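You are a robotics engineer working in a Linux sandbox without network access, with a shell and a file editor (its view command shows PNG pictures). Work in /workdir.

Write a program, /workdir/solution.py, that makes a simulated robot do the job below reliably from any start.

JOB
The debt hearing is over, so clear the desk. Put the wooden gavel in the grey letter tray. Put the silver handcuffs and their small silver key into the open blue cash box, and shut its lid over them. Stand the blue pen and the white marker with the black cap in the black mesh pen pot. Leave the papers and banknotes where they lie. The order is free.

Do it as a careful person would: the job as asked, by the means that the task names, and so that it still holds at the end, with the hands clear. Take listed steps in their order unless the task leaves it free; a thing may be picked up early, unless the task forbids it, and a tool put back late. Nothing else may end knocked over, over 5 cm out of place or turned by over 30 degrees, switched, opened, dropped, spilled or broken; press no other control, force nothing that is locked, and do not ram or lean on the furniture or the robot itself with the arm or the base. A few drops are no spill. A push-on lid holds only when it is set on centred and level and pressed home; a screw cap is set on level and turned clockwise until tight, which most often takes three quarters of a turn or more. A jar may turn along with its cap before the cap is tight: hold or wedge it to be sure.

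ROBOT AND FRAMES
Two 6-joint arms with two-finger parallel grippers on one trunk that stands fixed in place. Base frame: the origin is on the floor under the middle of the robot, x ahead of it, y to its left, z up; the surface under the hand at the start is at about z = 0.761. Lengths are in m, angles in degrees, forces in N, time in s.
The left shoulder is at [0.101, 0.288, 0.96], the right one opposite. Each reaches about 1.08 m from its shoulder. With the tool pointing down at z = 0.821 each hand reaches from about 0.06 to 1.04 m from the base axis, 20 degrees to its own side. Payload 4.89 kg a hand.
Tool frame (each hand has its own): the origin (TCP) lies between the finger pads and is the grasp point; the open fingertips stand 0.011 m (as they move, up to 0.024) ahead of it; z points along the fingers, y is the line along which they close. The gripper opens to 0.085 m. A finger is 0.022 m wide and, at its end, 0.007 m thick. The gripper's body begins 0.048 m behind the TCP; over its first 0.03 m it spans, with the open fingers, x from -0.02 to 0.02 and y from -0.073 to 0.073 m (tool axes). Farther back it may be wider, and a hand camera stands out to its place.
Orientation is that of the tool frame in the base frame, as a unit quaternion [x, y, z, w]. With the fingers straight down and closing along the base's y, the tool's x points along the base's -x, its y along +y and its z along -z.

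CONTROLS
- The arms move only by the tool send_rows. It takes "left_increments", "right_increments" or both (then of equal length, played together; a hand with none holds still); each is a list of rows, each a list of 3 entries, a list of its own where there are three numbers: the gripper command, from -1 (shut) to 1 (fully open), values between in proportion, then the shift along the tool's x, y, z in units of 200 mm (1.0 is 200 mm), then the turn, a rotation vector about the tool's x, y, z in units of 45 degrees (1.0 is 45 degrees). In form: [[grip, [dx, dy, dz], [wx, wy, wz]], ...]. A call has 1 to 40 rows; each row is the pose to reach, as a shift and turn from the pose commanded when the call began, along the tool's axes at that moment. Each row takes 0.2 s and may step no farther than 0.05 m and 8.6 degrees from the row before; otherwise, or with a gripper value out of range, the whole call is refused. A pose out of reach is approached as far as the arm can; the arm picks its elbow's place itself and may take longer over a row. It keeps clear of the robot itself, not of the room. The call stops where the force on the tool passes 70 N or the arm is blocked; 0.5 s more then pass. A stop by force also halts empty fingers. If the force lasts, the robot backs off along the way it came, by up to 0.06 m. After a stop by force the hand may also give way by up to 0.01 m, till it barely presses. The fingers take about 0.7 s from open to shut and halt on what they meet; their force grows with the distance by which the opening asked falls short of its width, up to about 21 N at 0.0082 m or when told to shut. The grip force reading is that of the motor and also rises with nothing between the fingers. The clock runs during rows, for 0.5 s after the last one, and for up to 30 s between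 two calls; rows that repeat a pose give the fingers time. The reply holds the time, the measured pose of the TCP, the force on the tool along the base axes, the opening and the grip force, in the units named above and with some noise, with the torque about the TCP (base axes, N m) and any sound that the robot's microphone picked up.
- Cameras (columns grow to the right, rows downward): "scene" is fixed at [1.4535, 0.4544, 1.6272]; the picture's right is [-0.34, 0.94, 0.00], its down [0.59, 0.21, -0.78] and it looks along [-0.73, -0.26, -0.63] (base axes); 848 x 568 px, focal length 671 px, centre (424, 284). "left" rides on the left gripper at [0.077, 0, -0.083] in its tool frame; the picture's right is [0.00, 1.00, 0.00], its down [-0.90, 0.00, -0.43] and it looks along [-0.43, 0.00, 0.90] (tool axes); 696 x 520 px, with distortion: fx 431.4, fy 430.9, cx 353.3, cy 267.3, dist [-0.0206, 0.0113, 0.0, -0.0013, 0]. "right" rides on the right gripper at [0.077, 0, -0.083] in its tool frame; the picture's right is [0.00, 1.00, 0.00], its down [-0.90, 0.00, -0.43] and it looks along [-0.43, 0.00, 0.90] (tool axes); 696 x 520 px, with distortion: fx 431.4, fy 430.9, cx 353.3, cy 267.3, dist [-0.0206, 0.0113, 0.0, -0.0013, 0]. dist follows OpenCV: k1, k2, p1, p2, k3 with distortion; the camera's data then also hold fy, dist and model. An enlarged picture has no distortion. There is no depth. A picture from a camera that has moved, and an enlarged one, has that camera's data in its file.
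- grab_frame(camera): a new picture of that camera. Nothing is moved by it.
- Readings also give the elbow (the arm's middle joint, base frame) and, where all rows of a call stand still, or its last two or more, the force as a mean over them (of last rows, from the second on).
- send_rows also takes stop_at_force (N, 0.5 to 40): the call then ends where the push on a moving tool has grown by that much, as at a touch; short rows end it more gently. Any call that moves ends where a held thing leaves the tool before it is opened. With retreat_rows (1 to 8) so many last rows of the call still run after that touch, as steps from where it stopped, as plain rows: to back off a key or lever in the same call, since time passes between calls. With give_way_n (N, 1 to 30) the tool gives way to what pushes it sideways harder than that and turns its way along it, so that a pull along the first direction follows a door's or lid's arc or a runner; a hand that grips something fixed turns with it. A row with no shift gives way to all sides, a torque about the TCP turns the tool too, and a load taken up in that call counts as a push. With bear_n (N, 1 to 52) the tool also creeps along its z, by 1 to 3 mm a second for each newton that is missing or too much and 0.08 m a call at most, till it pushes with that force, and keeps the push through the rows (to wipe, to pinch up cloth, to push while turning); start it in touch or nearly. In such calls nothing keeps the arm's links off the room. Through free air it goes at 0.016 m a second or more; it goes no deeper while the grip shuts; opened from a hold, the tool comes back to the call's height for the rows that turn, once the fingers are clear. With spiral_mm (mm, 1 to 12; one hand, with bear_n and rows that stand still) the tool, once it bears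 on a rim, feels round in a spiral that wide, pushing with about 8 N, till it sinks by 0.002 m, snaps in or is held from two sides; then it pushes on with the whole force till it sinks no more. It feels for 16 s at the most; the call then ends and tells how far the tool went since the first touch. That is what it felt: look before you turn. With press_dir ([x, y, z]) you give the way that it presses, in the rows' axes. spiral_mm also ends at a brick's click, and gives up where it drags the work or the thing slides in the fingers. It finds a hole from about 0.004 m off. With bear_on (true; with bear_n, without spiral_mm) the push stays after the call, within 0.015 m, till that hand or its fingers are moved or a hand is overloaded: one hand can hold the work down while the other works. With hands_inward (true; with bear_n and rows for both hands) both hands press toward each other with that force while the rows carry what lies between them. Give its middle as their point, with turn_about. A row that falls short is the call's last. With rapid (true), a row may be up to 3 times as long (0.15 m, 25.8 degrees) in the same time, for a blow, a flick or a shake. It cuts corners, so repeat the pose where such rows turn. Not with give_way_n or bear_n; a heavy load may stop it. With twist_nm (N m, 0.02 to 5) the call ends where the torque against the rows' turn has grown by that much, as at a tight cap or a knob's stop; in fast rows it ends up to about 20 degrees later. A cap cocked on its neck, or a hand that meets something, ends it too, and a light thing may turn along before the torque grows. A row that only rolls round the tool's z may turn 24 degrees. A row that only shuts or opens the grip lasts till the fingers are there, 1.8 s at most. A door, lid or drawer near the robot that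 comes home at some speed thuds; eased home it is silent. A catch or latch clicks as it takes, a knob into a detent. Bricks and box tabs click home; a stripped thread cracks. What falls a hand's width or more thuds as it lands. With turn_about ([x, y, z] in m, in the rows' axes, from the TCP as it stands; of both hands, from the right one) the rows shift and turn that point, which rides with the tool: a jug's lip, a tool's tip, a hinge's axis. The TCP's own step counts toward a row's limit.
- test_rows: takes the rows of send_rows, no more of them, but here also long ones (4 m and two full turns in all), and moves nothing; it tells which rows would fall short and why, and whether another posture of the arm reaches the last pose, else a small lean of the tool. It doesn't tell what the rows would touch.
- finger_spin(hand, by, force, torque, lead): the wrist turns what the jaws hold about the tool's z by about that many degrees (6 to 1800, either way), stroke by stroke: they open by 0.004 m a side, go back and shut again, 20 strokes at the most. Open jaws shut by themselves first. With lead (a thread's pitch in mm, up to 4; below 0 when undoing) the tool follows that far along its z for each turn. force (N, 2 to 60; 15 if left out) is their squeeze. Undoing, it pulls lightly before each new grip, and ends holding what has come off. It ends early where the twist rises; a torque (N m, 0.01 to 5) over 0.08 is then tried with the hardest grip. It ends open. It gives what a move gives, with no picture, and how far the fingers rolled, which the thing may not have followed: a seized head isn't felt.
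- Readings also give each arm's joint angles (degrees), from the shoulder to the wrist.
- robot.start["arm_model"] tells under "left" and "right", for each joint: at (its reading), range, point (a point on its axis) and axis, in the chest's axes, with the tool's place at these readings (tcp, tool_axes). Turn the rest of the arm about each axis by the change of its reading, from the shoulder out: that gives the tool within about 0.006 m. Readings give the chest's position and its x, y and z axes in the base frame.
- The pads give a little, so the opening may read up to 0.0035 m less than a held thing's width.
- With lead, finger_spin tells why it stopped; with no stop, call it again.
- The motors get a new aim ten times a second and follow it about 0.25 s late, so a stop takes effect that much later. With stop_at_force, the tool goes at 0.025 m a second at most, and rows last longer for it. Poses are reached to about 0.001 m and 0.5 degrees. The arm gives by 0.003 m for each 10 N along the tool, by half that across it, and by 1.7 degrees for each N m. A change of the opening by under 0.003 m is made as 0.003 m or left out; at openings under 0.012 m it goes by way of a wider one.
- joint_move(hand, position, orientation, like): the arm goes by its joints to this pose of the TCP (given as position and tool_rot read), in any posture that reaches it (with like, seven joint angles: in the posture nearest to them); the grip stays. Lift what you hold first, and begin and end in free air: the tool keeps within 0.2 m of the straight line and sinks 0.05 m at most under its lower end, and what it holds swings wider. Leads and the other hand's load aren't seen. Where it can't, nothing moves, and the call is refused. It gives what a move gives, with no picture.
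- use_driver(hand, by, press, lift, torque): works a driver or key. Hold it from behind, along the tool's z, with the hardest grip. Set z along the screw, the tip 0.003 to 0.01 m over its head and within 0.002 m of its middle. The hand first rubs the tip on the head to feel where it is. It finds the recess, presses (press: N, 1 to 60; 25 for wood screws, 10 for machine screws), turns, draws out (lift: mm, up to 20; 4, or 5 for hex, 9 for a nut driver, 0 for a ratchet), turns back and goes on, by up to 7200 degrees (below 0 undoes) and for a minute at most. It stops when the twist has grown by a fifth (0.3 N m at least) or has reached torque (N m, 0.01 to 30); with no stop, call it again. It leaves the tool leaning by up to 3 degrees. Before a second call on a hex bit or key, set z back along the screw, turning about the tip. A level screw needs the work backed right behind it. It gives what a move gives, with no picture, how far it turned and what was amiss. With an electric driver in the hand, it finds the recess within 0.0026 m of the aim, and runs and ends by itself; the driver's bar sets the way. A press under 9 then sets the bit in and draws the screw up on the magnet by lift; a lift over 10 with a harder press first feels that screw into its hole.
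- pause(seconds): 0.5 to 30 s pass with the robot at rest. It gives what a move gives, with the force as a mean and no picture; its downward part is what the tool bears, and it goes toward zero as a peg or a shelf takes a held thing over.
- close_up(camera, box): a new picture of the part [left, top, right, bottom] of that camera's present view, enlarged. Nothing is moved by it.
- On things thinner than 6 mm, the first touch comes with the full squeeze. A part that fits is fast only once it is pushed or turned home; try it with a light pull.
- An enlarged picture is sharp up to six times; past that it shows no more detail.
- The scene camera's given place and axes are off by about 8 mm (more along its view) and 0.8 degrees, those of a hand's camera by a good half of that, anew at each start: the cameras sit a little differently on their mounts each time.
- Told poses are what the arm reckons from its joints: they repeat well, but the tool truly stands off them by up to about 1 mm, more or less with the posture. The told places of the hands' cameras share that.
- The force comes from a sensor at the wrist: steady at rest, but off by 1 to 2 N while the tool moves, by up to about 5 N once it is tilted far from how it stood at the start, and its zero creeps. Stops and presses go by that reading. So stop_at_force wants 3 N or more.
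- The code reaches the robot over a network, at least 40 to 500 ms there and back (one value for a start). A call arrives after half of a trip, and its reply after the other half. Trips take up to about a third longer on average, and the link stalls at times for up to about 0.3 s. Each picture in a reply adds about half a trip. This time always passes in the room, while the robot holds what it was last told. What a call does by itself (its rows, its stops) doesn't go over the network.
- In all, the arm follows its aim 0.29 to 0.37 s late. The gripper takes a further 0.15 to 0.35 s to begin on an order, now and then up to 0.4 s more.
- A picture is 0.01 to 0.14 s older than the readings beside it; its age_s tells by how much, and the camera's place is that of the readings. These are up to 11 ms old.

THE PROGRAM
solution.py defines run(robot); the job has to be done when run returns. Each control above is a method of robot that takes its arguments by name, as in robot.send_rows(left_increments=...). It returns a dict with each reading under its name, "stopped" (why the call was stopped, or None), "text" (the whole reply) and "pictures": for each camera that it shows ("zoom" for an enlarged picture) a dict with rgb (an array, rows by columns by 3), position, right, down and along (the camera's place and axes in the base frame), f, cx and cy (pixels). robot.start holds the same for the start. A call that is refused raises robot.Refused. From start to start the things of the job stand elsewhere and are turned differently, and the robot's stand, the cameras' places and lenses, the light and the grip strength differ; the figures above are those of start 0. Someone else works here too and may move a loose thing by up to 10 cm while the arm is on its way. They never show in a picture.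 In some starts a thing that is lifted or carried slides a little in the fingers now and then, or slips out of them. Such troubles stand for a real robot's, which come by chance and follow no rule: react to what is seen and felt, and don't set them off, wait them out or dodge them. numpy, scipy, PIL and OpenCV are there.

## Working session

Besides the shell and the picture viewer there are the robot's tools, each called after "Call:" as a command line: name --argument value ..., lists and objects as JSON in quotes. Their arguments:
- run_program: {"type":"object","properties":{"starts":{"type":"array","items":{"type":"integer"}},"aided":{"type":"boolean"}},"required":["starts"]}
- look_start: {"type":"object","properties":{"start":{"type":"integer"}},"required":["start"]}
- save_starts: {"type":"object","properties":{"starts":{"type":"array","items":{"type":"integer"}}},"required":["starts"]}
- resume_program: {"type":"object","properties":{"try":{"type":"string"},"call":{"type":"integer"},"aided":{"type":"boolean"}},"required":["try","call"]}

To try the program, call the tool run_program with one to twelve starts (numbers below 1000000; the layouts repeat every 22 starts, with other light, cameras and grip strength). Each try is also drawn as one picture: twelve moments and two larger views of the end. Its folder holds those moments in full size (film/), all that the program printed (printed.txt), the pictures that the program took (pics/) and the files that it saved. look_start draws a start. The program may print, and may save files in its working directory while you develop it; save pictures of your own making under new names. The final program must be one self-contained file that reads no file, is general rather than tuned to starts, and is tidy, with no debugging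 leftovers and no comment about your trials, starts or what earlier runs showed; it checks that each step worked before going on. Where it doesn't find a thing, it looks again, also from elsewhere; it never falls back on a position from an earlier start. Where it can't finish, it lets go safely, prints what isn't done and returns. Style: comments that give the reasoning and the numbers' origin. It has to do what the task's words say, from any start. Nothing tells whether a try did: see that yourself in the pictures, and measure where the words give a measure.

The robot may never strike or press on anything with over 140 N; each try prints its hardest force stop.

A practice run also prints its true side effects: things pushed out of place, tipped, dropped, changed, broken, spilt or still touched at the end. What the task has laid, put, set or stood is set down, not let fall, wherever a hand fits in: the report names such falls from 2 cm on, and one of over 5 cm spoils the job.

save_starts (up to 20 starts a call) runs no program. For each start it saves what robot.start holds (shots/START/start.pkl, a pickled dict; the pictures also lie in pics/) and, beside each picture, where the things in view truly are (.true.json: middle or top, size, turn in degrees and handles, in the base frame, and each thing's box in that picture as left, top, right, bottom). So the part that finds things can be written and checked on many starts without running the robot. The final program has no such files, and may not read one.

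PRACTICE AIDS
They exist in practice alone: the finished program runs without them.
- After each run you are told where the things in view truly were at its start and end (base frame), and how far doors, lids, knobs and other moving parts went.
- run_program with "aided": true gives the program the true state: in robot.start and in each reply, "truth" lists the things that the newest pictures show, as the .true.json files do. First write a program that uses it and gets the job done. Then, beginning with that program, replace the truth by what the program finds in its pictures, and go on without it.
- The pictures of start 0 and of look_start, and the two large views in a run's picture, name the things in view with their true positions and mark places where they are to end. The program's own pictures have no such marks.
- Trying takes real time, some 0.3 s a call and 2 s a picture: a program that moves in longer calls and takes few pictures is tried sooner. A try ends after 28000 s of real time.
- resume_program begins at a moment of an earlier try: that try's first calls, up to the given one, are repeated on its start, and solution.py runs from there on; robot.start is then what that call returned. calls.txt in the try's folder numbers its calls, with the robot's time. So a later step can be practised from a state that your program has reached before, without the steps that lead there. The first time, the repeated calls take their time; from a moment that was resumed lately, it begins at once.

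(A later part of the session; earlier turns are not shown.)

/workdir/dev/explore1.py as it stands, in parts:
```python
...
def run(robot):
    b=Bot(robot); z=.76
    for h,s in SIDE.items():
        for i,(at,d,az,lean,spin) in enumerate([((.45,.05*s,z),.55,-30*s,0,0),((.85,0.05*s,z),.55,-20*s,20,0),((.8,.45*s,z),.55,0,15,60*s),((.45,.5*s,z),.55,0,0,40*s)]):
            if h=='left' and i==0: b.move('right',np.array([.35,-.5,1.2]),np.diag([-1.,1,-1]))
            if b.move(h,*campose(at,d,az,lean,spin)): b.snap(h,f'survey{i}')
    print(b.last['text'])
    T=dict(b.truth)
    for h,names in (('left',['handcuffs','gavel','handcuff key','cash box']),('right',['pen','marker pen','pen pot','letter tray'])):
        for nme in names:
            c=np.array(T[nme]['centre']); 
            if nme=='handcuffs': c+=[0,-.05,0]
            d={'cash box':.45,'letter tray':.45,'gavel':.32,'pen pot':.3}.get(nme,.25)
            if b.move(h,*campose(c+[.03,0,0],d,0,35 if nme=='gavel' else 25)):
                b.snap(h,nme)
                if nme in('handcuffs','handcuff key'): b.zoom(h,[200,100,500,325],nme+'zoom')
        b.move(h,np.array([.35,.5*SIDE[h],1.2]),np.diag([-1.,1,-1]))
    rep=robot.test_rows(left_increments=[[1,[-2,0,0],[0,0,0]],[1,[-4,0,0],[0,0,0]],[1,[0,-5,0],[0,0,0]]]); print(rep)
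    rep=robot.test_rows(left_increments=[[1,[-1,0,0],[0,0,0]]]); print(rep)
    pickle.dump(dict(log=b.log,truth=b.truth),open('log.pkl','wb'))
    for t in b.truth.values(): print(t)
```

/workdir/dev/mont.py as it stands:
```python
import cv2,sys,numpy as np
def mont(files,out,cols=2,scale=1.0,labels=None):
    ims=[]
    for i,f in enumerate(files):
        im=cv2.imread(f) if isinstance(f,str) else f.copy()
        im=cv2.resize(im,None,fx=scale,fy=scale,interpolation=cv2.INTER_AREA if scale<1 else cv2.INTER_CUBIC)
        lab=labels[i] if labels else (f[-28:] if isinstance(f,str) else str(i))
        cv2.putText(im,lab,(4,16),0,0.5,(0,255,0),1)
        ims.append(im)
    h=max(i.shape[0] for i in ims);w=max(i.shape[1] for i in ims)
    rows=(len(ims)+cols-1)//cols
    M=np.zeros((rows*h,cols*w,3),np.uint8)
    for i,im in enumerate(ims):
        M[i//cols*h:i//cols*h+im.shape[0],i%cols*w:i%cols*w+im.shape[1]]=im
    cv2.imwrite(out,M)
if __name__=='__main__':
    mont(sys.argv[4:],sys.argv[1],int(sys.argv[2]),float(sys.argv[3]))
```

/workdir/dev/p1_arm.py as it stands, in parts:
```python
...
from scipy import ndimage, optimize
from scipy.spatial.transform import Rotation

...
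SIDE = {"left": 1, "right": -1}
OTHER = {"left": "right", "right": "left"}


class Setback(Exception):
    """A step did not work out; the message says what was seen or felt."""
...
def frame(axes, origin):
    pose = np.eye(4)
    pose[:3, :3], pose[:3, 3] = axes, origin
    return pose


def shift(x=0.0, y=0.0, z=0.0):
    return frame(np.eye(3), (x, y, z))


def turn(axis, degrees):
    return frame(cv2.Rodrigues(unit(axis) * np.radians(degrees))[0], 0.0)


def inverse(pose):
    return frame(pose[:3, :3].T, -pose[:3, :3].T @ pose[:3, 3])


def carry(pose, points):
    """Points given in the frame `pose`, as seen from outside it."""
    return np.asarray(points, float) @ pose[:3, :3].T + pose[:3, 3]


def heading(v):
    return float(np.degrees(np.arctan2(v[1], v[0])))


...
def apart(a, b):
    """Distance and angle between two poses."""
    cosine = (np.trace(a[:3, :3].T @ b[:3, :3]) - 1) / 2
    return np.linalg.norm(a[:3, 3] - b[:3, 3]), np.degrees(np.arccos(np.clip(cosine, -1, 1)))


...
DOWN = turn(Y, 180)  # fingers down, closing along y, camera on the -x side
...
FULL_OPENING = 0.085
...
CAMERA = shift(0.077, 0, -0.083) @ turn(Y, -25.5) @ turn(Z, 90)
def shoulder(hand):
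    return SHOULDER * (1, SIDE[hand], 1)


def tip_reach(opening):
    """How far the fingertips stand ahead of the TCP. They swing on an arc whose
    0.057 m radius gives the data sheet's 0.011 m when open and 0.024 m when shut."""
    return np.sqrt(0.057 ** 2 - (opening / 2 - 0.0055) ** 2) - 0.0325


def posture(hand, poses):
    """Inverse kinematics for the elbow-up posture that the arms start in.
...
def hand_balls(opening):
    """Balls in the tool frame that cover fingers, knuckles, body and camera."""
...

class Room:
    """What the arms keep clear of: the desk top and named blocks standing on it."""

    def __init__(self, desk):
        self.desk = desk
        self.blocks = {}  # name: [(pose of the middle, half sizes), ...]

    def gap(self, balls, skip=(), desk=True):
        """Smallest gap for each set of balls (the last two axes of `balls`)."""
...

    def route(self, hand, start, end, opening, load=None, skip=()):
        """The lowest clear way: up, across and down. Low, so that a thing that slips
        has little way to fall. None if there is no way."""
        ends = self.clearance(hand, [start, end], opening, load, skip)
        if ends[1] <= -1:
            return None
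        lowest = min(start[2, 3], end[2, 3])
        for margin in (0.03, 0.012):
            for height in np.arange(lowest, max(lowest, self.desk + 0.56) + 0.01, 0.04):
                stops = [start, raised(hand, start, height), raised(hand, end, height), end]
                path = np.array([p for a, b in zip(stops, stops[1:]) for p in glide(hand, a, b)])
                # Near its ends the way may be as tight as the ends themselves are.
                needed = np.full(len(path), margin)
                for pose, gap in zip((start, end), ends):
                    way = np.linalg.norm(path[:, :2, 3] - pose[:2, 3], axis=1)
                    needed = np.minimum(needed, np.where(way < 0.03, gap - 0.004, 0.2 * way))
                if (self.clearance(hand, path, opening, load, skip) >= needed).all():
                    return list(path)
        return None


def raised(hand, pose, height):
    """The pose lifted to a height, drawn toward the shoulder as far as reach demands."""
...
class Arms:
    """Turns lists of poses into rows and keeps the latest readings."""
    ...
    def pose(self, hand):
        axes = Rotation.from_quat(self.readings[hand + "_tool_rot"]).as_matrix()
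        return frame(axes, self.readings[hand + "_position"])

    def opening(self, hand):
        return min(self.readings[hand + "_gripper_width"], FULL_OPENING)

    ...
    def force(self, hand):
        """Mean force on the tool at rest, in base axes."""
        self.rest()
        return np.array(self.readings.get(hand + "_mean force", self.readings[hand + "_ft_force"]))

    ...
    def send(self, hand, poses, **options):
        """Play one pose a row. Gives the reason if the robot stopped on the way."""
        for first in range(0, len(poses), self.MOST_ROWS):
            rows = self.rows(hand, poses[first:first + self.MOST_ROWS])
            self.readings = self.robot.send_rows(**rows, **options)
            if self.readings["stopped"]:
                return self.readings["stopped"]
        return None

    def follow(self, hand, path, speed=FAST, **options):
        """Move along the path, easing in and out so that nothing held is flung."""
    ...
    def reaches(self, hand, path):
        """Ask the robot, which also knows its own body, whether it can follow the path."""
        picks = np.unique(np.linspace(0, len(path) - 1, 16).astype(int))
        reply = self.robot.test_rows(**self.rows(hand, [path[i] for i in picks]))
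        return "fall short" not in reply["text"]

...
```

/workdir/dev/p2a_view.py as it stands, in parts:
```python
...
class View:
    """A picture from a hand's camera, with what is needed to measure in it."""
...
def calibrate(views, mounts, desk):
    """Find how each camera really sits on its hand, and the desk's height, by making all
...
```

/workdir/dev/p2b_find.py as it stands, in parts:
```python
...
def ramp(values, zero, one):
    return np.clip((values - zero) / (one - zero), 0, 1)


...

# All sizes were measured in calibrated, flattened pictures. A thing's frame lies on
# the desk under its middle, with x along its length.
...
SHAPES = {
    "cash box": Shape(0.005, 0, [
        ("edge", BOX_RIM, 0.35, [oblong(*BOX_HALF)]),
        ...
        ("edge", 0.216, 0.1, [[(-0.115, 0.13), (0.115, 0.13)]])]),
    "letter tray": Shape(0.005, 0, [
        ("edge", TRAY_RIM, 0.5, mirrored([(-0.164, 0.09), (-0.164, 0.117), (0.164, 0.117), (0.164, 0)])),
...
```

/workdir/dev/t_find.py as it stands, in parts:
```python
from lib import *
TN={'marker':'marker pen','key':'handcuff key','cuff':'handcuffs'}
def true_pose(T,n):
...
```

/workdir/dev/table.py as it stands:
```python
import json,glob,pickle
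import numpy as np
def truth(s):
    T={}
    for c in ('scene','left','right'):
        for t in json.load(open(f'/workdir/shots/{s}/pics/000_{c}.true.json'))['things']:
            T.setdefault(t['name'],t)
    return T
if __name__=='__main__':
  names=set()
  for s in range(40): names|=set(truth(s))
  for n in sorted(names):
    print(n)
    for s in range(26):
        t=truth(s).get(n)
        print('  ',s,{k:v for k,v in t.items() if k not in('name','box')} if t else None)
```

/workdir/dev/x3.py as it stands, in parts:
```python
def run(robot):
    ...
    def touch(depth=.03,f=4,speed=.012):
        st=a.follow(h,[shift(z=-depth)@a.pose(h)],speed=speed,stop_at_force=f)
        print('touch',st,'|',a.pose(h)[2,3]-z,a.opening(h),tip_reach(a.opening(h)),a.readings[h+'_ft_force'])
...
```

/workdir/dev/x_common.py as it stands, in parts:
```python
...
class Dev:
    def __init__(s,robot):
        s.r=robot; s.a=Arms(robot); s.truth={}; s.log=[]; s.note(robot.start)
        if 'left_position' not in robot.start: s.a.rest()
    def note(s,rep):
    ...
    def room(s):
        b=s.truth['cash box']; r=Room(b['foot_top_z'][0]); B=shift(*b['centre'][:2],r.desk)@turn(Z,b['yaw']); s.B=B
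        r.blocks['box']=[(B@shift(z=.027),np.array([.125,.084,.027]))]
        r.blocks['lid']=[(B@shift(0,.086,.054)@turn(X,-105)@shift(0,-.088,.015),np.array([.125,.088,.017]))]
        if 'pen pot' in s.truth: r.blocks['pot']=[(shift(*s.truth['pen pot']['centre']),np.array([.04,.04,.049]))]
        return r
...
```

View /workdir/start0/pics/000_scene.png

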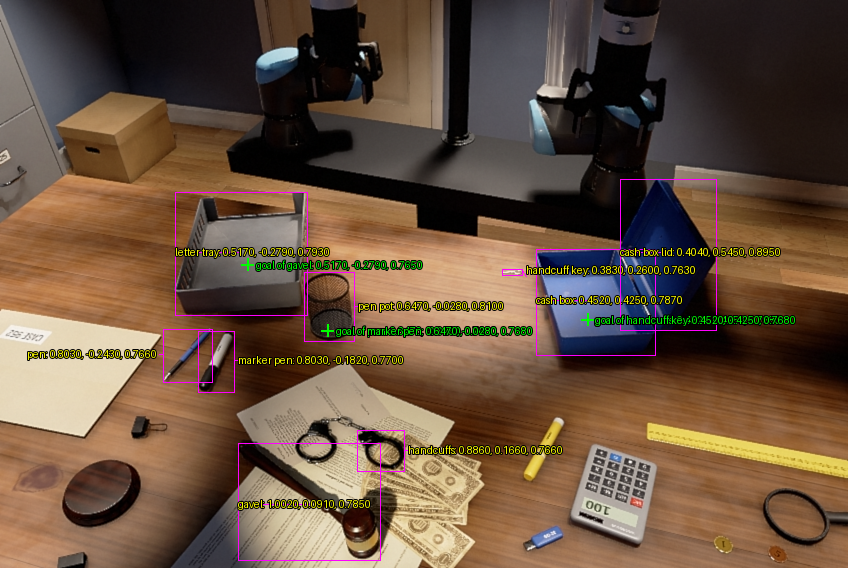

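```bash
cd /workdir/dev && python3 - <<'EOF'
s=open('p1_arm.py').read()
s=s.replace('''OTHER = {"left": "right", "right": "left"}
''','''OTHER = {"left": "right", "right": "left"}
DESK_LOW, DESK_HIGH = (0.17, -0.95), (1.2, 0.85)  # corners of the part of the desk within reach
''')
old=s[s.index('class Room:'):s.index('    def route(')]
new='''def moved_balls(poses, balls):
    """Balls given in a moving frame, at each of its poses."""
    centres = np.einsum("nij,kj->nki", poses[:, :3, :3], balls[:, :3]) + poses[:, None, :3, 3]
    return np.dstack([centres, np.tile(balls[:, 3], (len(poses), 1))])


class Room:
    """What an arm keeps clear of: the desk top, named blocks on it, and the other arm,
    which the robot does not avoid by itself."""

    def __init__(self, desk):
        self.desk = desk
        self.blocks = {}  # name: [(pose of the middle, half sizes), ...]
        self.idle_arm = None

    def set_idle_arm(self, hand, pose):
        self.idle_arm = np.vstack([posture(hand, pose)[2][0],
                                   moved_balls(pose[None], hand_balls(FULL_OPENING))[0]])

    def gap(self, balls, skip=()):
        """Smallest gap to the blocks for each set of balls (the last two axes of `balls`)."""
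        gaps = np.ones(balls.shape[:-1])
        for name, blocks in self.blocks.items():
            for pose, half in blocks if name not in skip else ():
                over = np.abs(carry(inverse(pose), balls[..., :3])) - half
                gaps = np.minimum(gaps, np.linalg.norm(np.maximum(over, 0), axis=-1))
        return (gaps - balls[..., 3]).min(-1)

    def clearance(self, hand, poses, opening, load=None, skip=()):
        """Free room round arm, hand and load at each pose; -1 where out of reach.
        Fingers and load are meant to come down to the desk, so it counts for neither."""
        poses = np.reshape(poses, (-1, 4, 4))
        _, good, arm = posture(hand, poses)
        arm[..., 3] += 0.01  # the arm's covers are only estimated
        local = hand_balls(opening)
        tool = moved_balls(poses, local if load is None else np.vstack([local, load]))
        bulky = np.hstack([arm, tool[:, np.flatnonzero(local[:, 3] > 0.015)]])
        every = np.hstack([arm, tool])
        to_idle = cdist(every[..., :3].reshape(-1, 3), self.idle_arm[:, :3]) - self.idle_arm[:, 3]
        gaps = np.minimum.reduce([self.gap(arm), self.gap(tool, skip),
                                  (bulky[..., 2] - bulky[..., 3]).min(1) - self.desk,
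                                  (to_idle.min(1).reshape(len(poses), -1) - every[..., 3]).min(1) - 0.02])
        return np.where(good, gaps, -1.0)

'''
s=s.replace(old,new).replace('from scipy.spatial.transform','from scipy.spatial.distance import cdist\nfrom scipy.spatial.transform')
open('p1_arm.py','w').write(s)
EOF
cat > p3_job.py <<'EOF'


# ---------------------------------------------------------------------------
# How each thing is taken and where it is set down
# ---------------------------------------------------------------------------

# home: its container. opening: the fingers' gap on the way down. widths: what the gap may
# read when the thing is held. load: balls round the carried thing, in its frame.
# grips: (tool pose in its frame, cost). berths: (its poses on the way into the container,
# in that one's frame, cost).
Thing = collections.namedtuple("Thing", "home opening widths load grips berths")

FINGER_HALF_WIDTH = 0.011
HOVER = 0.045  # from here the camera sees the gripping place just past the fingertips
CLUTTER = 0.07  # no small thing on the desk is taller than the gavel's head


def pinch(x, pitch, flip):
    """A grip across a thing's length with the fingers' lowest corner on the desk."""
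    return (shift(x, 0, FINGER_HALF_WIDTH * abs(np.sin(np.radians(pitch)))) @ turn(Y, pitch)
            @ turn(Z, flip) @ DOWN @ shift(z=-tip_reach(0.01)))


def row_of_balls(start, end, count):
    return np.linspace(start, end, count)


def pen_like(length, radius):
    """Taken near one end with the fingers slanting toward the other, so that the hand
    leans only moderately when the pen stands. It is set down already leaning, as it will
    stay, and its foot passes the rim near the middle of the pot."""
    grips = [(turn(Z, end) @ pinch(0.032 - length / 2, -pitch, flip), abs(pitch - 35) / 40)
             for end in (0, 180) for pitch in (20, 35, 45) for flip in (0, 180)]
    berths = []
    for way, lean, aside in itertools.product(range(0, 360, 30), (8, 18), (-0.016, 0, 0.016)):
        attitude = turn(Y, 90 - lean) @ shift(-length / 2, 0, -radius)
        foot = np.tan(np.radians(lean)) * (POT_RIM - POT_FLOOR) / 2
        feet = [(0, aside / 2, POT_RIM + 0.03), (0, aside / 2, POT_RIM - 0.005),
                (foot / 3, aside, 0.7 * POT_RIM), (foot, aside, POT_FLOOR)]
        berths.append(([turn(Z, way) @ shift(*place) @ attitude for place in feet],
                       (18 - lean) / 40 + abs(aside) * 20))
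    load = row_of_balls((radius - length / 2, 0, radius, radius), (length / 2 - radius, 0, radius, radius), 12)
    return Thing("pen pot", 2 * radius + 0.016, (2 * radius - 0.005, 2 * radius + 0.005), load, grips, berths)


def handle_grip(x, pitch, roll, flip):
    """A grip on the gavel's sloping handle, with the fingertips 12 mm past its axis."""
    return (shift(x, 0, 0.024 - 0.105 * x) @ turn(Y, 6) @ turn(X, roll) @ turn(Y, pitch - 6)
            @ turn(Z, flip) @ DOWN @ shift(z=0.012 - tip_reach(0.01)))


THINGS = {
    "key": Thing(
        "cash box", 0.032, (0.008, 0.022), np.array([[0, 0, 0.01, 0.012]]),
        [(pinch(KEY_RING, pitch, flip), abs(pitch) / 5) for pitch in (0, -8, 8) for flip in (0, 180)],
        [([shift(x, y, z) @ turn(Z, yaw) for z in (BOX_RIM + 0.03, BOX_FLOOR)], abs(x) * 5)
         for x in (-0.05, 0, 0.05) for y in (-0.02,) for yaw in range(0, 360, 30)]),
    # Held by the middle link the cuffs hang 0.115 m down. They land at one end of
    # the box and are laid over by moving on toward the other end.
    "handcuffs": Thing(
        "cash box", 0.034, (0.001, 0.016), row_of_balls((0, 0, -0.04, 0.03), (0, 0, -0.085, 0.035), 2),
        [(pinch(0, pitch, flip), abs(pitch) / 15) for pitch in (0, -10, 10, -20, 20) for flip in (0, 180)],
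        [([shift(way * x, -0.015, z) @ turn(Z, yaw)
           for x, z in ((-0.055, 0.2), (-0.055, 0.135), (-0.02, 0.106), (0.02, 0.066), (0.045, 0.026))], 0)
         for way in (-1, 1) for yaw in (0, 180)]),
    # Laid along the tray's diagonal, the gavel has 3 cm to spare on every side.
    "gavel": Thing(
        "letter tray", 0.04, (0.005, 0.02),
        np.vstack([[GAVEL_HEAD, 0, 0.035, 0.036], row_of_balls((-0.08, 0, 0.032, 0.012), (0.13, 0, 0.011, 0.012), 9)]),
        [(handle_grip(-0.07, pitch, roll, flip), (pitch ** 2 + roll ** 2) / 1000)
         for pitch in (0, -15, -30) for roll in (0, -12, 12, -24, 24) for flip in (0, 180)],
        [([shift(z=z) @ turn(Z, yaw + end) for z in (TRAY_RIM + 0.03, TRAY_FLOOR)], (28 - abs(yaw)) / 30)
         for yaw in (-28, -14, 0, 14, 28) for end in (0, 180)]),
    "marker": pen_like(0.135, 0.009),
    "pen": pen_like(0.142, 0.005),
}


def blocks_of(name, pose):
    """The room that a container, or the gavel's head, takes up."""
    def block(x, y, half_x, half_y, height):
        return pose @ shift(x, y, height / 2), np.array([half_x, half_y, height / 2])

    def walls(half_x, half_y, height):
        return [wall for side in (-1, 1) for wall in (block(side * half_x, 0, 0.002, half_y, height),
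                                                      block(0, side * half_y, half_x, 0.002, height))]

    if name == "cash box":
        lid = pose @ HINGE @ turn(X, -LID_OPEN) @ shift(0, -LID_REACH / 2, LID_THICKNESS / 2)
        return {name: walls(*BOX_HALF, BOX_RIM),
                "lid": [(lid, np.array([BOX_HALF[0], LID_REACH / 2, LID_THICKNESS / 2]))]}
    if name == "letter tray":
        return {name: walls(*TRAY_HALF, TRAY_RIM)}
    if name == "pen pot":
        return {name: [block(0, 0, 0.95 * POT_RADIUS, 0.6 * POT_RADIUS, POT_RIM),
                       block(0, 0, 0.6 * POT_RADIUS, 0.95 * POT_RADIUS, POT_RIM)]}
    if name == "gavel":
        return {name: [block(GAVEL_HEAD, 0, 0.023, 0.023, CLUTTER), block(0.02, 0, 0.12, 0.01, 0.035)]}
    return {}


def parked(hand):
    """High up on the arm's own side, where the other arm never has to go."""
    return shift(0.22, 0.78 * SIDE[hand], 1.2) @ turn(Z, 75 * SIDE[hand]) @ DOWN


def camera_at(point, distance, way, lean, spin):
    """The tool pose from which the camera looks at a point, slanting by `lean` toward `way`."""
    return (shift(*point) @ turn(Z, way) @ turn(Y, -lean) @ turn(Z, spin) @ shift(z=distance)
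            @ DOWN @ turn(Z, 90) @ inverse(CAMERA))


# Views that together cover one arm's half of the desk: x, y, distance, way, lean, spin.
SURVEY = [(0.40, 0.50, 0.52, 0, 0, 30), (0.42, 0.15, 0.52, -30, 0, 0), (0.55, -0.12, 0.5, -40, 20, 30),
          (0.88, 0.03, 0.44, -25, 22, 120), (0.78, 0.45, 0.48, 0, 10, 90)]


def lid_path(box, along, tilt, flip):
    """Tool poses that shut the lid with the open fingers astride its front edge.

    First the hand swings with the lid. Past upright the lid sinks onto the lower finger;
    from there the hand keeps its tilt and lets it down until that finger just clears the rim.
    """
    path = []
    for angle in np.linspace(LID_OPEN, 8, 25):
        edge = carry(box @ HINGE @ turn(X, -angle), (along, -LID_REACH, 0))
        axes = (box @ turn(X, min(90 - angle, tilt)))[:3, :3]
        # The edge's distance from the lower finger, and from that finger's tip.
        play = np.interp(angle, (60, LID_OPEN), (0, (LID_GAP - LID_THICKNESS) / 2))
        depth = np.interp(angle, (10, 60), (0.015, 0.024))
        path.append(frame(axes, edge) @ shift(y=LID_GAP / 2 - play) @ turn(Z, flip) @ DOWN
                    @ shift(z=depth - tip_reach(LID_GAP)))
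    return path


LID_GAP = 0.07


# ---------------------------------------------------------------------------
# The job
# ---------------------------------------------------------------------------

class Job:
    TOUCH = 4.0  # N; just above the force sensor's wander in motion

    def __init__(self, robot):
        self.robot, self.arms = robot, Arms(robot)
        self.mounts = {hand: np.eye(4) for hand in SIDE}
        self.room = Room(0.761)
        self.places = {}
        self.hand, self.load = "left", None
        self.failed_grips = collections.Counter()

    # Moving -----------------------------------------------------------------

    @property
    def tool(self):
        return self.arms.pose(self.hand)

    def use(self, hand):
        """Work with this hand from now on, with the other one out of the way."""
        for self.hand in (OTHER[hand], hand):
            self.room.set_idle_arm(OTHER[self.hand], self.arms.pose(OTHER[self.hand]))
            if self.hand != hand and apart(self.tool, parked(self.hand))[0] > 0.02:
                self.go(parked(self.hand))

    def move(self, path, speed=Arms.FAST):
        stopped = self.arms.follow(self.hand, path, speed)
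        if stopped:
            raise Setback("the arm was stopped: " + stopped)
        way, angle = apart(self.tool, path[-1])
        if way > 0.008 or angle > 4:
            raise Setback("the hand fell short of its goal")

    def go(self, pose, skip=()):
        opening = max(self.arms.opening(self.hand), self.arms.asked[self.hand])
        path = self.room.route(self.hand, self.tool, pose, opening, self.load, skip)
        if path is None or not self.arms.reaches(self.hand, path):
            raise Setback("there is no clear way for the arm")
        self.move(path, Arms.FAST if self.load is None else 0.14)

    def feel(self, path, force=TOUCH, speed=0.024):
        """Move gently along the path; tells whether the tool touched something."""
        stopped = self.arms.follow(self.hand, path, speed, stop_at_force=force)
        if stopped and "force" not in stopped:
            raise Setback("the arm was stopped: " + stopped)
        return bool(stopped)

    def rise(self, height, speed=0.05):
        self.move([raised(self.hand, self.tool, self.tool[2, 3] + height)], speed)

    def strain(self, hand, poses, opening, load=None, skip=()):
        """For each pose a cost that grows near obstacles and joint limits; inf if impossible."""
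        gaps = self.room.clearance(hand, poses, opening, load, ("clutter", *skip))
        _, _, elbow, _, bend, roll = np.abs(posture(hand, poses)[0].T)
        cost = (3 * ramp(gaps, 0.035, 0) ** 2 + ramp(elbow, 40, 14) + ramp(elbow, 140, 156)
                + ramp(bend, 35, 62) + 0.5 * ramp(roll, 130, 171))
        return np.where(gaps > 0.002, cost, np.inf)

    # Looking ----------------------------------------------------------------

    def snap(self):
        picture = self.robot.grab_frame(camera=self.hand)["pictures"][self.hand]
        return View(self.hand, picture, self.arms.opening(self.hand), self.mounts)

    def survey(self):
        views = []
        for hand, side in SIDE.items():
            self.use(hand)
            self.arms.asked[hand] = 0  # shut fingers hide least
            for x, y, distance, way, lean, spin in SURVEY:
                self.go(camera_at((x, side * y, self.room.desk), distance, side * way, lean, side * spin))
                views.append(self.snap())
        return views

    def look(self, point, distance, earlier=(), inside=()):
        """One more view of a point, from a side that the earlier ones did not have, so that
        the arm's shadow and the glare fall elsewhere. The point is put 10 degrees above the
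        picture's middle, well clear of the fingers."""
        aim = CAMERA @ turn(X, -10) @ inverse(CAMERA)
        poses = np.array([camera_at(point, distance * far, way, lean, spin - way) @ aim
                          for far in (1, 1.3) for lean in (0, 18, 34)
                          for way in range(0, 360 if lean else 1, 45) for spin in range(0, 360, 30)])
        eyes = (poses @ CAMERA)[:, :3, 3]
        sight = np.dstack([np.linspace(point, eyes, 20, axis=1)[:, 2:], np.zeros((len(eyes), 18))])
        angles = posture(self.hand, poses)[0] - posture(self.hand, self.tool)[0]
        cost = (self.strain(self.hand, poses, self.arms.opening(self.hand), self.load)
                + 9 * (self.room.clearance(self.hand, poses, self.arms.opening(self.hand), self.load) < 0.015)
                + 4 * ramp(self.room.gap(sight, ("clutter", *inside)), 0.02, 0)
                + np.linalg.norm(eyes - point - distance * Z, axis=1) / distance + np.abs(angles).max(1) / 200)
        for view in earlier:
            cost += ramp(np.linalg.norm(eyes - view.pose[:3, 3], axis=1), 0.6 * distance, 0) * 2
            cost += ramp((poses @ CAMERA)[:, :3, 0] @ view.pose[:3, 0], 0.5, 1) * 0.6
        if not np.isfinite(cost.min()):
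            raise Setback("the camera cannot be brought there")
        self.go(poses[cost.argmin()])
        return self.snap()

    def note(self, name, pose):
        self.places[name] = pose
        self.room.blocks.update(blocks_of(name, pose))

    # Taking and setting down ------------------------------------------------

    def best_berth(self, hand, name, grip):
        """The cost and the tool poses of the easiest way into the thing's container."""
        thing = THINGS[name]
        ways = self.places[thing.home] @ np.array([way for way, _ in thing.berths]) @ grip
        costs = (self.strain(hand, ways, thing.opening, skip=(name,)).reshape(len(ways), -1).max(1)
                 + [cost for _, cost in thing.berths])
        load = moved_balls(ways.reshape(-1, 4, 4) @ inverse(grip), thing.load)
        gaps = self.room.gap(load, ("clutter", name, thing.home)).reshape(len(ways), -1).min(1)
        costs += 3 * ramp(gaps, 0.008, -0.005)
        return costs.min(), list(ways[costs.argmin()])

    def best_grip(self, name, hands=tuple(SIDE)):
        """The hand and the number of the grip that suit both ends of the trip best."""
        thing, options = THINGS[name], []
        for hand in hands:
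            self.room.set_idle_arm(OTHER[hand], parked(OTHER[hand]))
            for number, (grip, cost) in enumerate(thing.grips):
                at = self.places[name] @ grip
                cost += self.strain(hand, [at, shift(z=HOVER) @ at], thing.opening, skip=(name,)).max()
                if np.isfinite(cost):
                    cost += self.best_berth(hand, name, self.in_hand(name, grip))[0]
                    options.append((cost + self.failed_grips[name, number], hand, number))
        self.room.set_idle_arm(OTHER[self.hand], self.arms.pose(OTHER[self.hand]))
        if not options or not np.isfinite(min(options)[0]):
            raise Setback(f"neither hand can bring the {name} to the {thing.home}")
        return min(options)

    @staticmethod
    def in_hand(name, grip):
        """A pen may go in either end first; its frame is turned so that +x is the foot."""
        return turn(Z, 180) @ grip if THINGS[name].home == "pen pot" and grip[0, 3] > 0 else grip

    def check_held(self, name):
        least, most = THINGS[name].widths
        if not least <= self.arms.opening(self.hand) <= most:
            raise Setback(f"the fingers stand {self.arms.opening(self.hand):.4f} m apart, not on the {name}")

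    def take(self, name):
        thing = THINGS[name]
        self.use(self.best_grip(name)[1])
        self.arms.asked[self.hand] = 0
        views = self.sight(name)
        _, hand, number = self.best_grip(name)
        grip = thing.grips[number][0]
        self.use(hand)
        self.arms.asked[hand] = thing.opening
        self.go(shift(z=HOVER) @ self.places[name] @ grip, skip=(name,))
        self.confirm(name, views)
        at = self.places[name] @ grip
        self.failed_grips[name, number] += 1
        self.move([shift(z=HOVER - 0.01) @ at], 0.05)
        if name == "gavel":
            if self.feel([at]):
                raise Setback("the fingers met something beside the gavel")
        else:
            if self.feel([shift(z=0.006) @ at]) or not self.feel([shift(z=-0.008) @ at], speed=0.008):
                raise Setback(f"the fingers did not come down on the desk beside the {name}")
            self.move([shift(z=0.001) @ self.tool], 0.02)
        self.arms.grip(hand, 0)
        self.check_held(name)
        grip = self.in_hand(name, grip)
        self.load = moved_balls(inverse(grip)[None], thing.load)[0]
        self.room.blocks.pop(name, None)
        self.rise(HOVER)
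        self.check_held(name)
        self.failed_grips[name, number] -= 1
        return grip

    def put(self, name, grip):
        thing = THINGS[name]
        way = self.best_berth(self.hand, name, grip)[1]
        self.go(way[0])
        self.confirm(thing.home, [])
        way = self.best_berth(self.hand, name, grip)[1]
        self.go(way[0])
        self.check_held(name)
        touched = self.feel([*way[1:-1], shift(z=0.008) @ way[-1]], 6 if name == "handcuffs" else 3)
        touched = touched or self.feel([shift(z=-0.012) @ way[-1]], 3, 0.008)
        self.landed(name, touched, self.tool[2, 3] - way[-1][2, 3])
        self.check_held(name)
        self.arms.grip(self.hand, self.arms.opening(self.hand) + 0.02)
        self.load = None
        self.move([self.tool @ shift(z=-0.04), shift(z=0.03) @ self.tool @ shift(z=-0.04)], 0.05)

    # The lid ----------------------------------------------------------------

    def best_lid_path(self):
        box, options = self.places["cash box"], []
        for hand in SIDE:
            self.room.set_idle_arm(OTHER[hand], parked(OTHER[hand]))
            for along, tilt, flip in itertools.product((0, -0.05, 0.05, -0.09, 0.09), (55, 45, 35), (0, 180)):
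                path = lid_path(box, along, tilt, flip)
                path = [path[0] @ shift(z=-0.05), *path, shift(*(-0.03 * box[:3, 1])) @ path[-1]]
                cost = self.strain(hand, path, LID_GAP, skip=("cash box", "lid")).max()
                options.append((cost + abs(along) * 5 + (55 - tilt) / 20, hand, path, along, tilt))
        self.room.set_idle_arm(OTHER[self.hand], self.arms.pose(OTHER[self.hand]))
        return min(options, key=lambda option: option[0])

    def shut_lid(self):
        self.sight("cash box")
        cost, hand, path = self.best_lid_path()[:3]
        if not np.isfinite(cost):
            raise Setback("neither hand can follow the lid")
        self.use(hand)
        self.arms.asked[hand] = LID_GAP
        self.go(path[0])
        if self.feel(path[1:2]):
            raise Setback("a finger came down on the lid's edge")
        self.move(path[2:-1], 0.06)
        self.move(path[-1:], 0.015)
        box = self.places["cash box"]
        self.room.blocks["lid"] = [(box @ shift(z=BOX_TOP / 2), np.array([*BOX_HALF, BOX_TOP / 2]))]
        self.rise(0.07)
        self.arms.asked[hand] = 0
        poses = np.array([box @ shift(x, -0.062, BOX_TOP) @ turn(Z, yaw) @ DOWN @ shift(z=-tip_reach(0))
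                          for x in (0,) for yaw in range(0, 360, 30)])
        at = poses[np.argmin(self.strain(hand, poses, 0, skip=("lid",))
                             + np.abs(posture(hand, poses)[0] - posture(hand, self.tool)[0]).max(1) / 200)]
        self.go(shift(z=0.03) @ at)
        self.feel([shift(z=-0.01) @ at], speed=0.012)
        self.landed("lid", True, self.tool[2, 3] - at[2, 3])
        self.feel([shift(z=-0.015) @ at], 15, 0.006)
        self.landed("lid", True, self.tool[2, 3] - at[2, 3])
        self.rise(0.05)
EOF
cat > x_aided.py <<'EOF'


import pickle,time,traceback
TN={'marker':'marker pen','key':'handcuff key'}
def true_pose(T,n,desk):
    t=T[TN.get(n,n)] if n!='letter tray' or n in T else dict(T['tray'],centre=T['tray']['top'])
    P=shift(*t['centre'][:2],desk)@turn(Z,t['yaw']+(90 if 'tray' in n else 0))
    return P@shift(.072,-.039)@turn(Z,-8) if n=='handcuffs' else P
class Spy:
    """wraps the robot: logs every call and picture"""
    def __init__(s,r):
        s.r=r; s.start=r.start; s.Refused=r.Refused; s.truth={}; s.n=0; s.f=open('log.pkl','wb'); s.t=open('trace.txt','w'); s.tag='start'; s.last=r.start; s.keep(r.start)
    def say(s,*a): print(s.n,s.tag,*a,file=s.t,flush=True)
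    def keep(s,rep):
        now={t['name']:t for t in rep.get('truth') or []}
        for k,t in now.items():
            o=s.truth.get(k)
            if o and 'centre' in t and np.linalg.norm(np.subtract(o['centre'],t['centre']))>.004: s.say('  truth',k,t['centre'],t.get('yaw'),t.get('tilt'),t.get('now',''))
        s.truth.update(now)
        for cam,p in (rep.get('pictures') or {}).items():
            q=dict(p); q['rgb']=cv2.imencode('.png',p['rgb'])[1]
            pickle.dump(dict(n=s.n,tag=s.tag,hand=cam,pic=q,read={k:v for k,v in s.last.items() if k not in('pictures','truth')},truth=dict(s.truth),now=now),s.f); s.f.flush()
    def __getattr__(s,name):
        def call(**k):
            rep=getattr(s.r,name)(**k); s.n+=1
            if 'left_position' in rep: s.last=rep
            if name=='send_rows':
                h='left' if 'left_increments' in k else 'right'
                s.say(h[0],'t%.0f'%rep['time_s'],np.round(rep[h+'_position'],4).tolist(),'w',rep[h+'_gripper_width'],'F',rep[h+'_ft_force'],k.get('stop_at_force',''),rep['stopped'] or '',rep.get('heard') or '')
            s.keep(rep); return rep
        return call
class Aided(Job):
    def true(s,n): s.note(n,true_pose(s.robot.truth,n,s.room.desk))
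    def sight(s,n):
        V=[]
        for i in range(2): V.append(s.look(s.places[n][:3,3],{'key':.2,'pen':.22,'marker':.22,'handcuffs':.24,'gavel':.3,'pen pot':.32}.get(n,.4),V,(n,)))
        s.true(n); return V
    def confirm(s,n,views): s.snap(); s.robot.grab_frame(camera='scene'); s.true(n)
    def landed(s,n,t,dz): s.robot.say('LANDED',n,t,round(dz,4)); s.snap()
def run(robot):
    r=Spy(robot); j=Aided(r)
    j.room.blocks['clutter']=[(shift(.7,0,j.room.desk),np.array([.5,1,CLUTTER]))]
    r.tag='survey'; V=[View(h,r.start['pictures'][h],.085,j.mounts) for h in SIDE]+j.survey()
    j.room.desk=calibrate(V,j.mounts,j.room.desk); pickle.dump((j.mounts,j.room.desk),open('cal.pkl','wb'))
    for n in ('cash box','letter tray','pen pot',*THINGS): j.true(n)
    for n in ('key','handcuffs','lid','gavel','marker','pen'):
        for attempt in range(2):
            try:
                if n=='lid':
                    r.tag='lid'; j.shut_lid(); r.tag='check lid'; b=j.room.blocks['lid']; j.sight('cash box'); j.room.blocks['lid']=b; break
                r.tag='take '+n; g=j.take(n); j.snap(); r.say('force',j.arms.force(j.hand),r.last[j.hand+'_wrist_torque']); r.tag='put '+n; j.put(n,g); r.tag='check '+n; j.sight(THINGS[n].home)
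                if n=='marker':
                    t=r.truth['marker pen']; P=j.places['pen pot']; d=np.subtract(t['centre'],P[:3,3]); a=t['yaw'] if np.cos(np.radians(heading(d)-t['yaw']))>0 else t['yaw']+180
                    j.room.blocks['marker']=[(shift(*t['centre'])@turn(Z,a)@turn(Y,-58),np.array([.067,.008,.008]))]
                break
            except Setback as e:
                print(r.n,n,e); r.say('SETBACK',e)
                try:
                    j.snap(); r.grab_frame(camera='scene')
                    if j.load is None or j.arms.opening(j.hand)<.001: j.arms.grip(j.hand,.03)
                    else: return
                    j.load=None; j.rise(.08)
                    if n!='lid': j.true(n)
                except Setback as e: print(e)
EOF
cat > lib.py <<'EOF'
import sys,glob,pickle,time,os
sys.path.insert(0,'/workdir/dev')
from mont import mont
for f in ('p1_arm','p2a_view','p2b_find','p3_job'):
    exec(compile(open(f'/workdir/dev/{f}.py').read(),f'/workdir/dev/{f}.py','exec'))
TN={'marker':'marker pen','key':'handcuff key','cuff':'handcuffs'}
def true_pose(T,n,desk):
    t=T[TN.get(n,n)] if n!='letter tray' or n in T else dict(T['tray'],centre=T['tray']['top'])
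    P=shift(*t['centre'][:2],desk)@turn(Z,t['yaw']+(90 if 'tray' in n else 0))
    return P@shift(.072,-.039)@turn(Z,-8) if n=='handcuffs' else P
def load(run,tags=None):
    if not run.startswith('/'): run=sorted(glob.glob('/workdir/runs/'+run))[-1]
    L=[]; f=open(run+'/log.pkl','rb')
    m,z=pickle.load(open(run+'/cal.pkl','rb')) if os.path.exists(run+'/cal.pkl') else ({h:np.eye(4) for h in SIDE},.761)
    while True:
        try: l=pickle.load(f)
        except EOFError: break
        if tags and not any(l['tag'].startswith(t) for t in tags): continue
        l['pic']['rgb']=cv2.imdecode(l['pic']['rgb'],1)
        if l['hand'] in SIDE:
            h=l['hand']; l['view']=View(h,l['pic'],min(l['read'][h+'_gripper_width'],.085),m)
            l['tool']=frame(Rotation.from_quat(l['read'][h+'_tool_rot']).as_matrix(),l['read'][h+'_position'])
        L.append(l)
    return L,z
EOF
cat > t_plan.py <<'EOF'
from lib import *
from table import truth
class R: pass
for s in range(22):
    r=R(); r.start=pickle.load(open(f'/workdir/shots/{s}/start.pkl','rb')); j=Job(r); T=truth(s)
    if s+22<40: T={**truth(s+22),**T}
    j.room.blocks['clutter']=[(shift(.7,0,j.room.desk),np.array([.5,1,CLUTTER]))]
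    if s==0:
        for h,side in SIDE.items():
            j.room.set_idle_arm(OTHER[h],parked(OTHER[h])); P=[j.arms.pose(h),parked(h)]+[camera_at((x,side*y,.761),d,side*w,l,side*sp) for x,y,d,w,l,sp in SURVEY]+[parked(h)]
            print(posture(h,P)[0].round(0).tolist(),[p[2,3].round(2) for p in P],[j.room.route(h,a,b,0) is not None for a,b in zip(P,P[1:])])
    out=[];t=time.time()
    for n in ('cash box','letter tray','pen pot',*THINGS):
        try: j.note(n,true_pose(T,n,.761))
        except KeyError: out.append('no '+n)
    for n in ('key','handcuffs','lid','gavel','marker','pen'):
        try:
            if n=='lid':
                c,h,_,a,tl=j.best_lid_path(); out.append('lid %.1f%s %s/%s'%(c,h[0],a,tl)); j.room.blocks["lid"] = [(j.places['cash box'] @ shift(z=BOX_TOP / 2), np.array([*BOX_HALF, BOX_TOP / 2]))]
            else: c,h,k=j.best_grip(n); out.append('%s %.1f%s%d'%(n[:4],c,h[0],k))
        except (Setback,KeyError) as e: out.append(n+' FAIL')
    print(s,' | '.join(out),round(time.time()-t,1))
EOF
python3 t_plan.py
```

```text
[[17.0, -14.0, 102.0, 90.0, 0.0, 17.0], [86.0, -16.0, 95.0, 90.0, -0.0, 11.0], [34.0, -2.0, 85.0, 115.0, 2.0, 4.0], [-22.0, 13.0, 69.0, 115.0, 3.0, 7.0], [-30.0, 17.0, 71.0, 95.0, -12.0, -18.0], [-3.0, 25.0, 87.0, 65.0, -33.0, -101.0], [27.0, 18.0, 74.0, 94.0, -27.0, -60.0], [86.0, -16.0, 95.0, 90.0, -0.0, 11.0]] [np.float64(1.14), np.float64(1.2), np.float64(1.17), np.float64(1.17), np.float64(1.14), np.float64(1.06), np.float64(1.13), np.float64(1.2)] [True, True, True, True, True, True, True]
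[[28.0, 6.0, 82.0, 90.0, 0.0, 28.0], [-86.0, -16.0, 95.0, 90.0, 0.0, -11.0], [-34.0, -2.0, 85.0, 115.0, -2.0, -4.0], [22.0, 13.0, 69.0, 115.0, -3.0, -7.0], [30.0, 17.0, 71.0, 95.0, 12.0, 18.0], [3.0, 25.0, 87.0, 65.0, 33.0, 101.0], [-27.0, 18.0, 74.0, 94.0, 27.0, 60.0], [-86.0, -16.0, 95.0, 90.0, 0.0, -11.0]] [np.float64(1.15), np.float64(1.2), np.float64(1.17), np.float64(1.17), np.float64(1.14), np.float64(1.06), np.float64(1.13), np.float64(1.2)] [True, True, True, True, True, True, True]
0 key 2.0r1 | hand 0.9l3 | lid 0.4l 0/55 | gave 1.2l9 | mark 3.5l1 | pen 2.5r7 0.5
1 key 0.9l0 | hand 0.4l0 | lid infl 0/55 | gavel FAIL | mark 2.2r2 | pen 1.5r3 0.7
2 key FAIL | hand 1.4l0 | lid 0.0l 0/55 | gave 0.7l8 | mark 2.2l8 | pen 1.5l8 0.6
3 key 1.3l1 | hand 0.2r0 | lid 0.8l 0/55 | gave 1.7l19 | mark 3.4r1 | pen 1.5r8 0.5
4 key 0.0l1 | hand 0.2l0 | lid infl 0/55 | gave 0.8l8 | mark 2.2l3 | pen 1.5r9 0.8
5 key 2.3r1 | hand 1.2l0 | lid 0.1l 0/55 | gave 0.7l8 | mark 2.2l2 | pen 1.9r7 0.7
6 key 0.7l0 | hand 0.7l0 | lid 2.4l -0.09/35 | gave 0.6l8 | mark 2.3r2 | pen 1.7r7 0.6
7 key 0.6r1 | hand 1.7l2 | lid 0.0l 0/55 | gavel FAIL | mark 2.2l8 | pen 1.7r9 0.7
8 key 0.0r1 | hand 0.2r0 | lid 1.2l 0/35 | gavel FAIL | mark 2.8r9 | pen 1.5r2 0.6
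9 key 0.0l0 | hand 0.2r0 | lid 1.0r 0.05/55 | gave 1.2r9 | mark 2.3r9 | pen 1.5r9 0.7
10 key 0.0l1 | hand 0.2l0 | lid 1.6l -0.09/55 | gave 2.9l9 | mark 2.3l8 | pen 1.5r9 0.8
11 key 0.0r0 | hand 0.5r0 | lid 0.0l 0/55 | gave 2.0l9 | mark 2.6r6 | pen 1.7r6 0.6
12 key 0.0l0 | hand 1.8r9 | lid 2.1l -0.05/35 | gavel FAIL | mark 2.2r2 | pen 1.7r0 0.5
13 key 4.0l3 | hand 1.1l3 | lid 0.3l 0/55 | gavel FAIL | mark 2.2l2 | pen 1.9r1 0.6
14 key 0.6r0 | hand 0.9l3 | lid 0.2l 0/55 | gavel FAIL | mark 2.2r8 | pen 1.5r9 0.7
15 key 2.4r4 | hand 1.5r2 | lid 0.5l 0/55 | gavel FAIL | mark 2.3r3 | pen 1.5r3 0.6
16 key 0.1r1 | hand 0.2r0 | lid 0.1l 0/55 | gave 0.7r9 | mark 2.6r0 | pen 1.5r9 0.6
17 key 0.3l0 | hand 0.2l0 | lid 0.4l 0/55 | gave 1.4l19 | mark 2.3l9 | pen 1.5r2 0.6
18 key 1.2l0 | hand 0.9l1 | lid 1.0l -0.05/55 | gave 1.3r9 | mark 2.2r8 | pen 1.7r6 0.6
19 key 1.5l1 | hand 0.4r0 | lid 0.7l 0/55 | gave 0.6l9 | mark 2.9r9 | pen 2.3r7 0.5
20 key 4.9r3 | hand 0.9l0 | lid 0.3l -0.05/55 | gave 0.7l9 | mark 3.0r7 | pen 2.1r7 0.5
21 key 0.3l1 | hand 0.2l0 | lid 0.0l 0/55 | gave 2.5l9 | mark 2.2l2 | pen 1.5r9 0.8
```

```bash
cd /workdir/dev && ls && cat > t_why.py <<'EOF'
from lib import *
from table import truth
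class R: pass
def job(s):
    r=R(); r.start=pickle.load(open(f'/workdir/shots/{s}/start.pkl','rb')); j=Job(r); T=truth(s)
    if s+22<40: T={**truth(s+22),**T}
    j.room.blocks['clutter']=[(shift(.7,0,j.room.desk),np.array([.5,1,CLUTTER]))]
    for n in ('cash box','letter tray','pen pot',*THINGS): j.note(n,true_pose(T,n,.761))
    return j
if __name__=='__main__':
  for s in range(22):
    j=job(s); P=j.places
    print(s,' '.join('%s(%.2f %.2f %4.0f)'%(n[-4:],*P[n][:2,3],heading(P[n][:3,0])) for n in ('gavel','letter tray','cash box','pen pot','key')),'gav dist %.2f'%np.linalg.norm((carry(P['gavel'],[-.07,0,0])-shoulder('right'))[:2]),'tray-left %.2f'%np.linalg.norm((P['letter tray'][:3,3]-shoulder('left'))[:2]))
EOF
python3 t_why.py
```

```text
explore1.py
lib.py
m1.png
m2.png
m3.png
mont.py
p1_arm.py
p2a_view.py
p2b_find.py
p3_job.py
showlog.py
t_cal.py
t_find.py
t_ortho.py
t_plan.py
table.py
x2.py
x3.py
x4.py
x_aided.py
x_common.py
0 avel(1.00 0.09 -110) tray(0.52 -0.28   25)  box(0.45 0.42   22)  pot(0.65 -0.03 -139) key(0.38 0.26  111) gav dist 1.13 tray-left 0.84
1 avel(0.99 0.02 -111) tray(0.52 -0.51  -21)  box(0.51 0.51  -86)  pot(0.51 -0.09  104) key(0.57 0.01  -61) gav dist 1.08 tray-left 1.04
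2 avel(0.96 0.05 -115) tray(0.35 -0.27  -82)  box(0.57 0.36   82)  pot(0.34 -0.02    0) key(0.35 0.24   92) gav dist 1.07 tray-left 0.75
3 avel(0.97 -0.03 -107) tray(0.52 -0.48  -83)  box(0.43 0.24  -48)  pot(0.34 -0.18  119) key(0.34 -0.08   83) gav dist 1.04 tray-left 1.01
4 avel(0.93 -0.02 -116) tray(0.36 -0.34   65)  box(0.50 0.51  -80)  pot(0.48 -0.07  -31) key(0.50 0.08 -157) gav dist 1.02 tray-left 0.82
5 avel(0.96 0.01 -108) tray(0.48 -0.37   57)  box(0.54 0.39   98)  pot(0.46 0.17   16) key(0.36 0.05  100) gav dist 1.05 tray-left 0.89
6 avel(0.95 0.05 -112) tray(0.50 -0.27   97)  box(0.37 0.50 -108)  pot(0.53 0.26  128) key(0.38 0.12   89) gav dist 1.06 tray-left 0.82
7 avel(0.98 -0.08 -118) tray(0.55 -0.49  -98)  box(0.56 0.35   85)  pot(0.48 -0.01  160) key(0.30 0.04 -108) gav dist 1.03 tray-left 1.03
8 avel(0.99 -0.19 -117) tray(0.43 -0.40  120)  box(0.64 0.16   75)  pot(0.43 -0.08   36) key(0.67 -0.13  137) gav dist 1.00 tray-left 0.90
9 avel(0.94 -0.16 -116) tray(0.37 -0.51   99)  box(0.48 0.04 -128)  pot(0.49 -0.22    7) key(0.28 0.01 -162) gav dist 0.97 tray-left 0.98
10 avel(0.93 -0.06 -117) tray(0.43 -0.52 -165)  box(0.51 0.44 -121)  pot(0.43 0.00   38) key(0.35 -0.10 -152) gav dist 1.00 tray-left 1.01
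11 avel(0.94 0.00 -113) tray(0.36 -0.49  179)  box(0.54 0.27   51)  pot(0.46 -0.18  -87) key(0.61 0.07  146) gav dist 1.03 tray-left 0.96
12 avel(1.00 -0.12 -114) tray(0.48 -0.59 -126)  box(0.57 0.37 -105)  pot(0.57 -0.16  -89) key(0.52 0.10  -28) gav dist 1.03 tray-left 1.09
13 avel(1.04 0.08 -111) tray(0.59 -0.40  -97)  box(0.51 0.57   45)  pot(0.62 0.25   22) key(0.51 0.03   57) gav dist 1.15 tray-left 0.98
14 avel(0.94 -0.08 -117) tray(0.40 -0.39  152)  box(0.45 0.42   27)  pot(0.44 -0.10   66) key(0.26 0.09   36) gav dist 1.00 tray-left 0.88
15 avel(0.97 -0.21 -119) tray(0.31 -0.59   80)  box(0.46 0.07  156)  pot(0.47 -0.29  168) key(0.63 -0.22   54) gav dist 0.98 tray-left 1.04
16 avel(0.93 -0.20 -117) tray(0.45 -0.65 -120)  box(0.40 0.32   16)  pot(0.31 -0.13  151) key(0.41 -0.04  174) gav dist 0.94 tray-left 1.14
17 avel(0.93 -0.06 -116) tray(0.43 -0.48  102)  box(0.49 0.44 -151)  pot(0.45 -0.04  147) key(0.26 0.12 -143) gav dist 0.99 tray-left 0.97
18 avel(0.93 -0.13 -115) tray(0.41 -0.57  121)  box(0.42 0.23 -167)  pot(0.45 -0.13 -143) key(0.49 -0.24 -167) gav dist 0.97 tray-left 1.05
19 avel(0.94 0.06 -112) tray(0.43 -0.28   26)  box(0.49 0.27  -51)  pot(0.33 0.04   -8) key(0.24 0.06  148) gav dist 1.06 tray-left 0.80
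20 avel(0.95 0.03 -109) tray(0.47 -0.29    0)  box(0.34 0.34 -172)  pot(0.43 0.04   35) key(0.54 0.08 -120) gav dist 1.05 tray-left 0.82
21 avel(0.97 0.00 -111) tray(0.49 -0.39  -13)  box(0.42 0.51 -158)  pot(0.41 -0.13  -95) key(0.52 0.06  124) gav dist 1.06 tray-left 0.92
```

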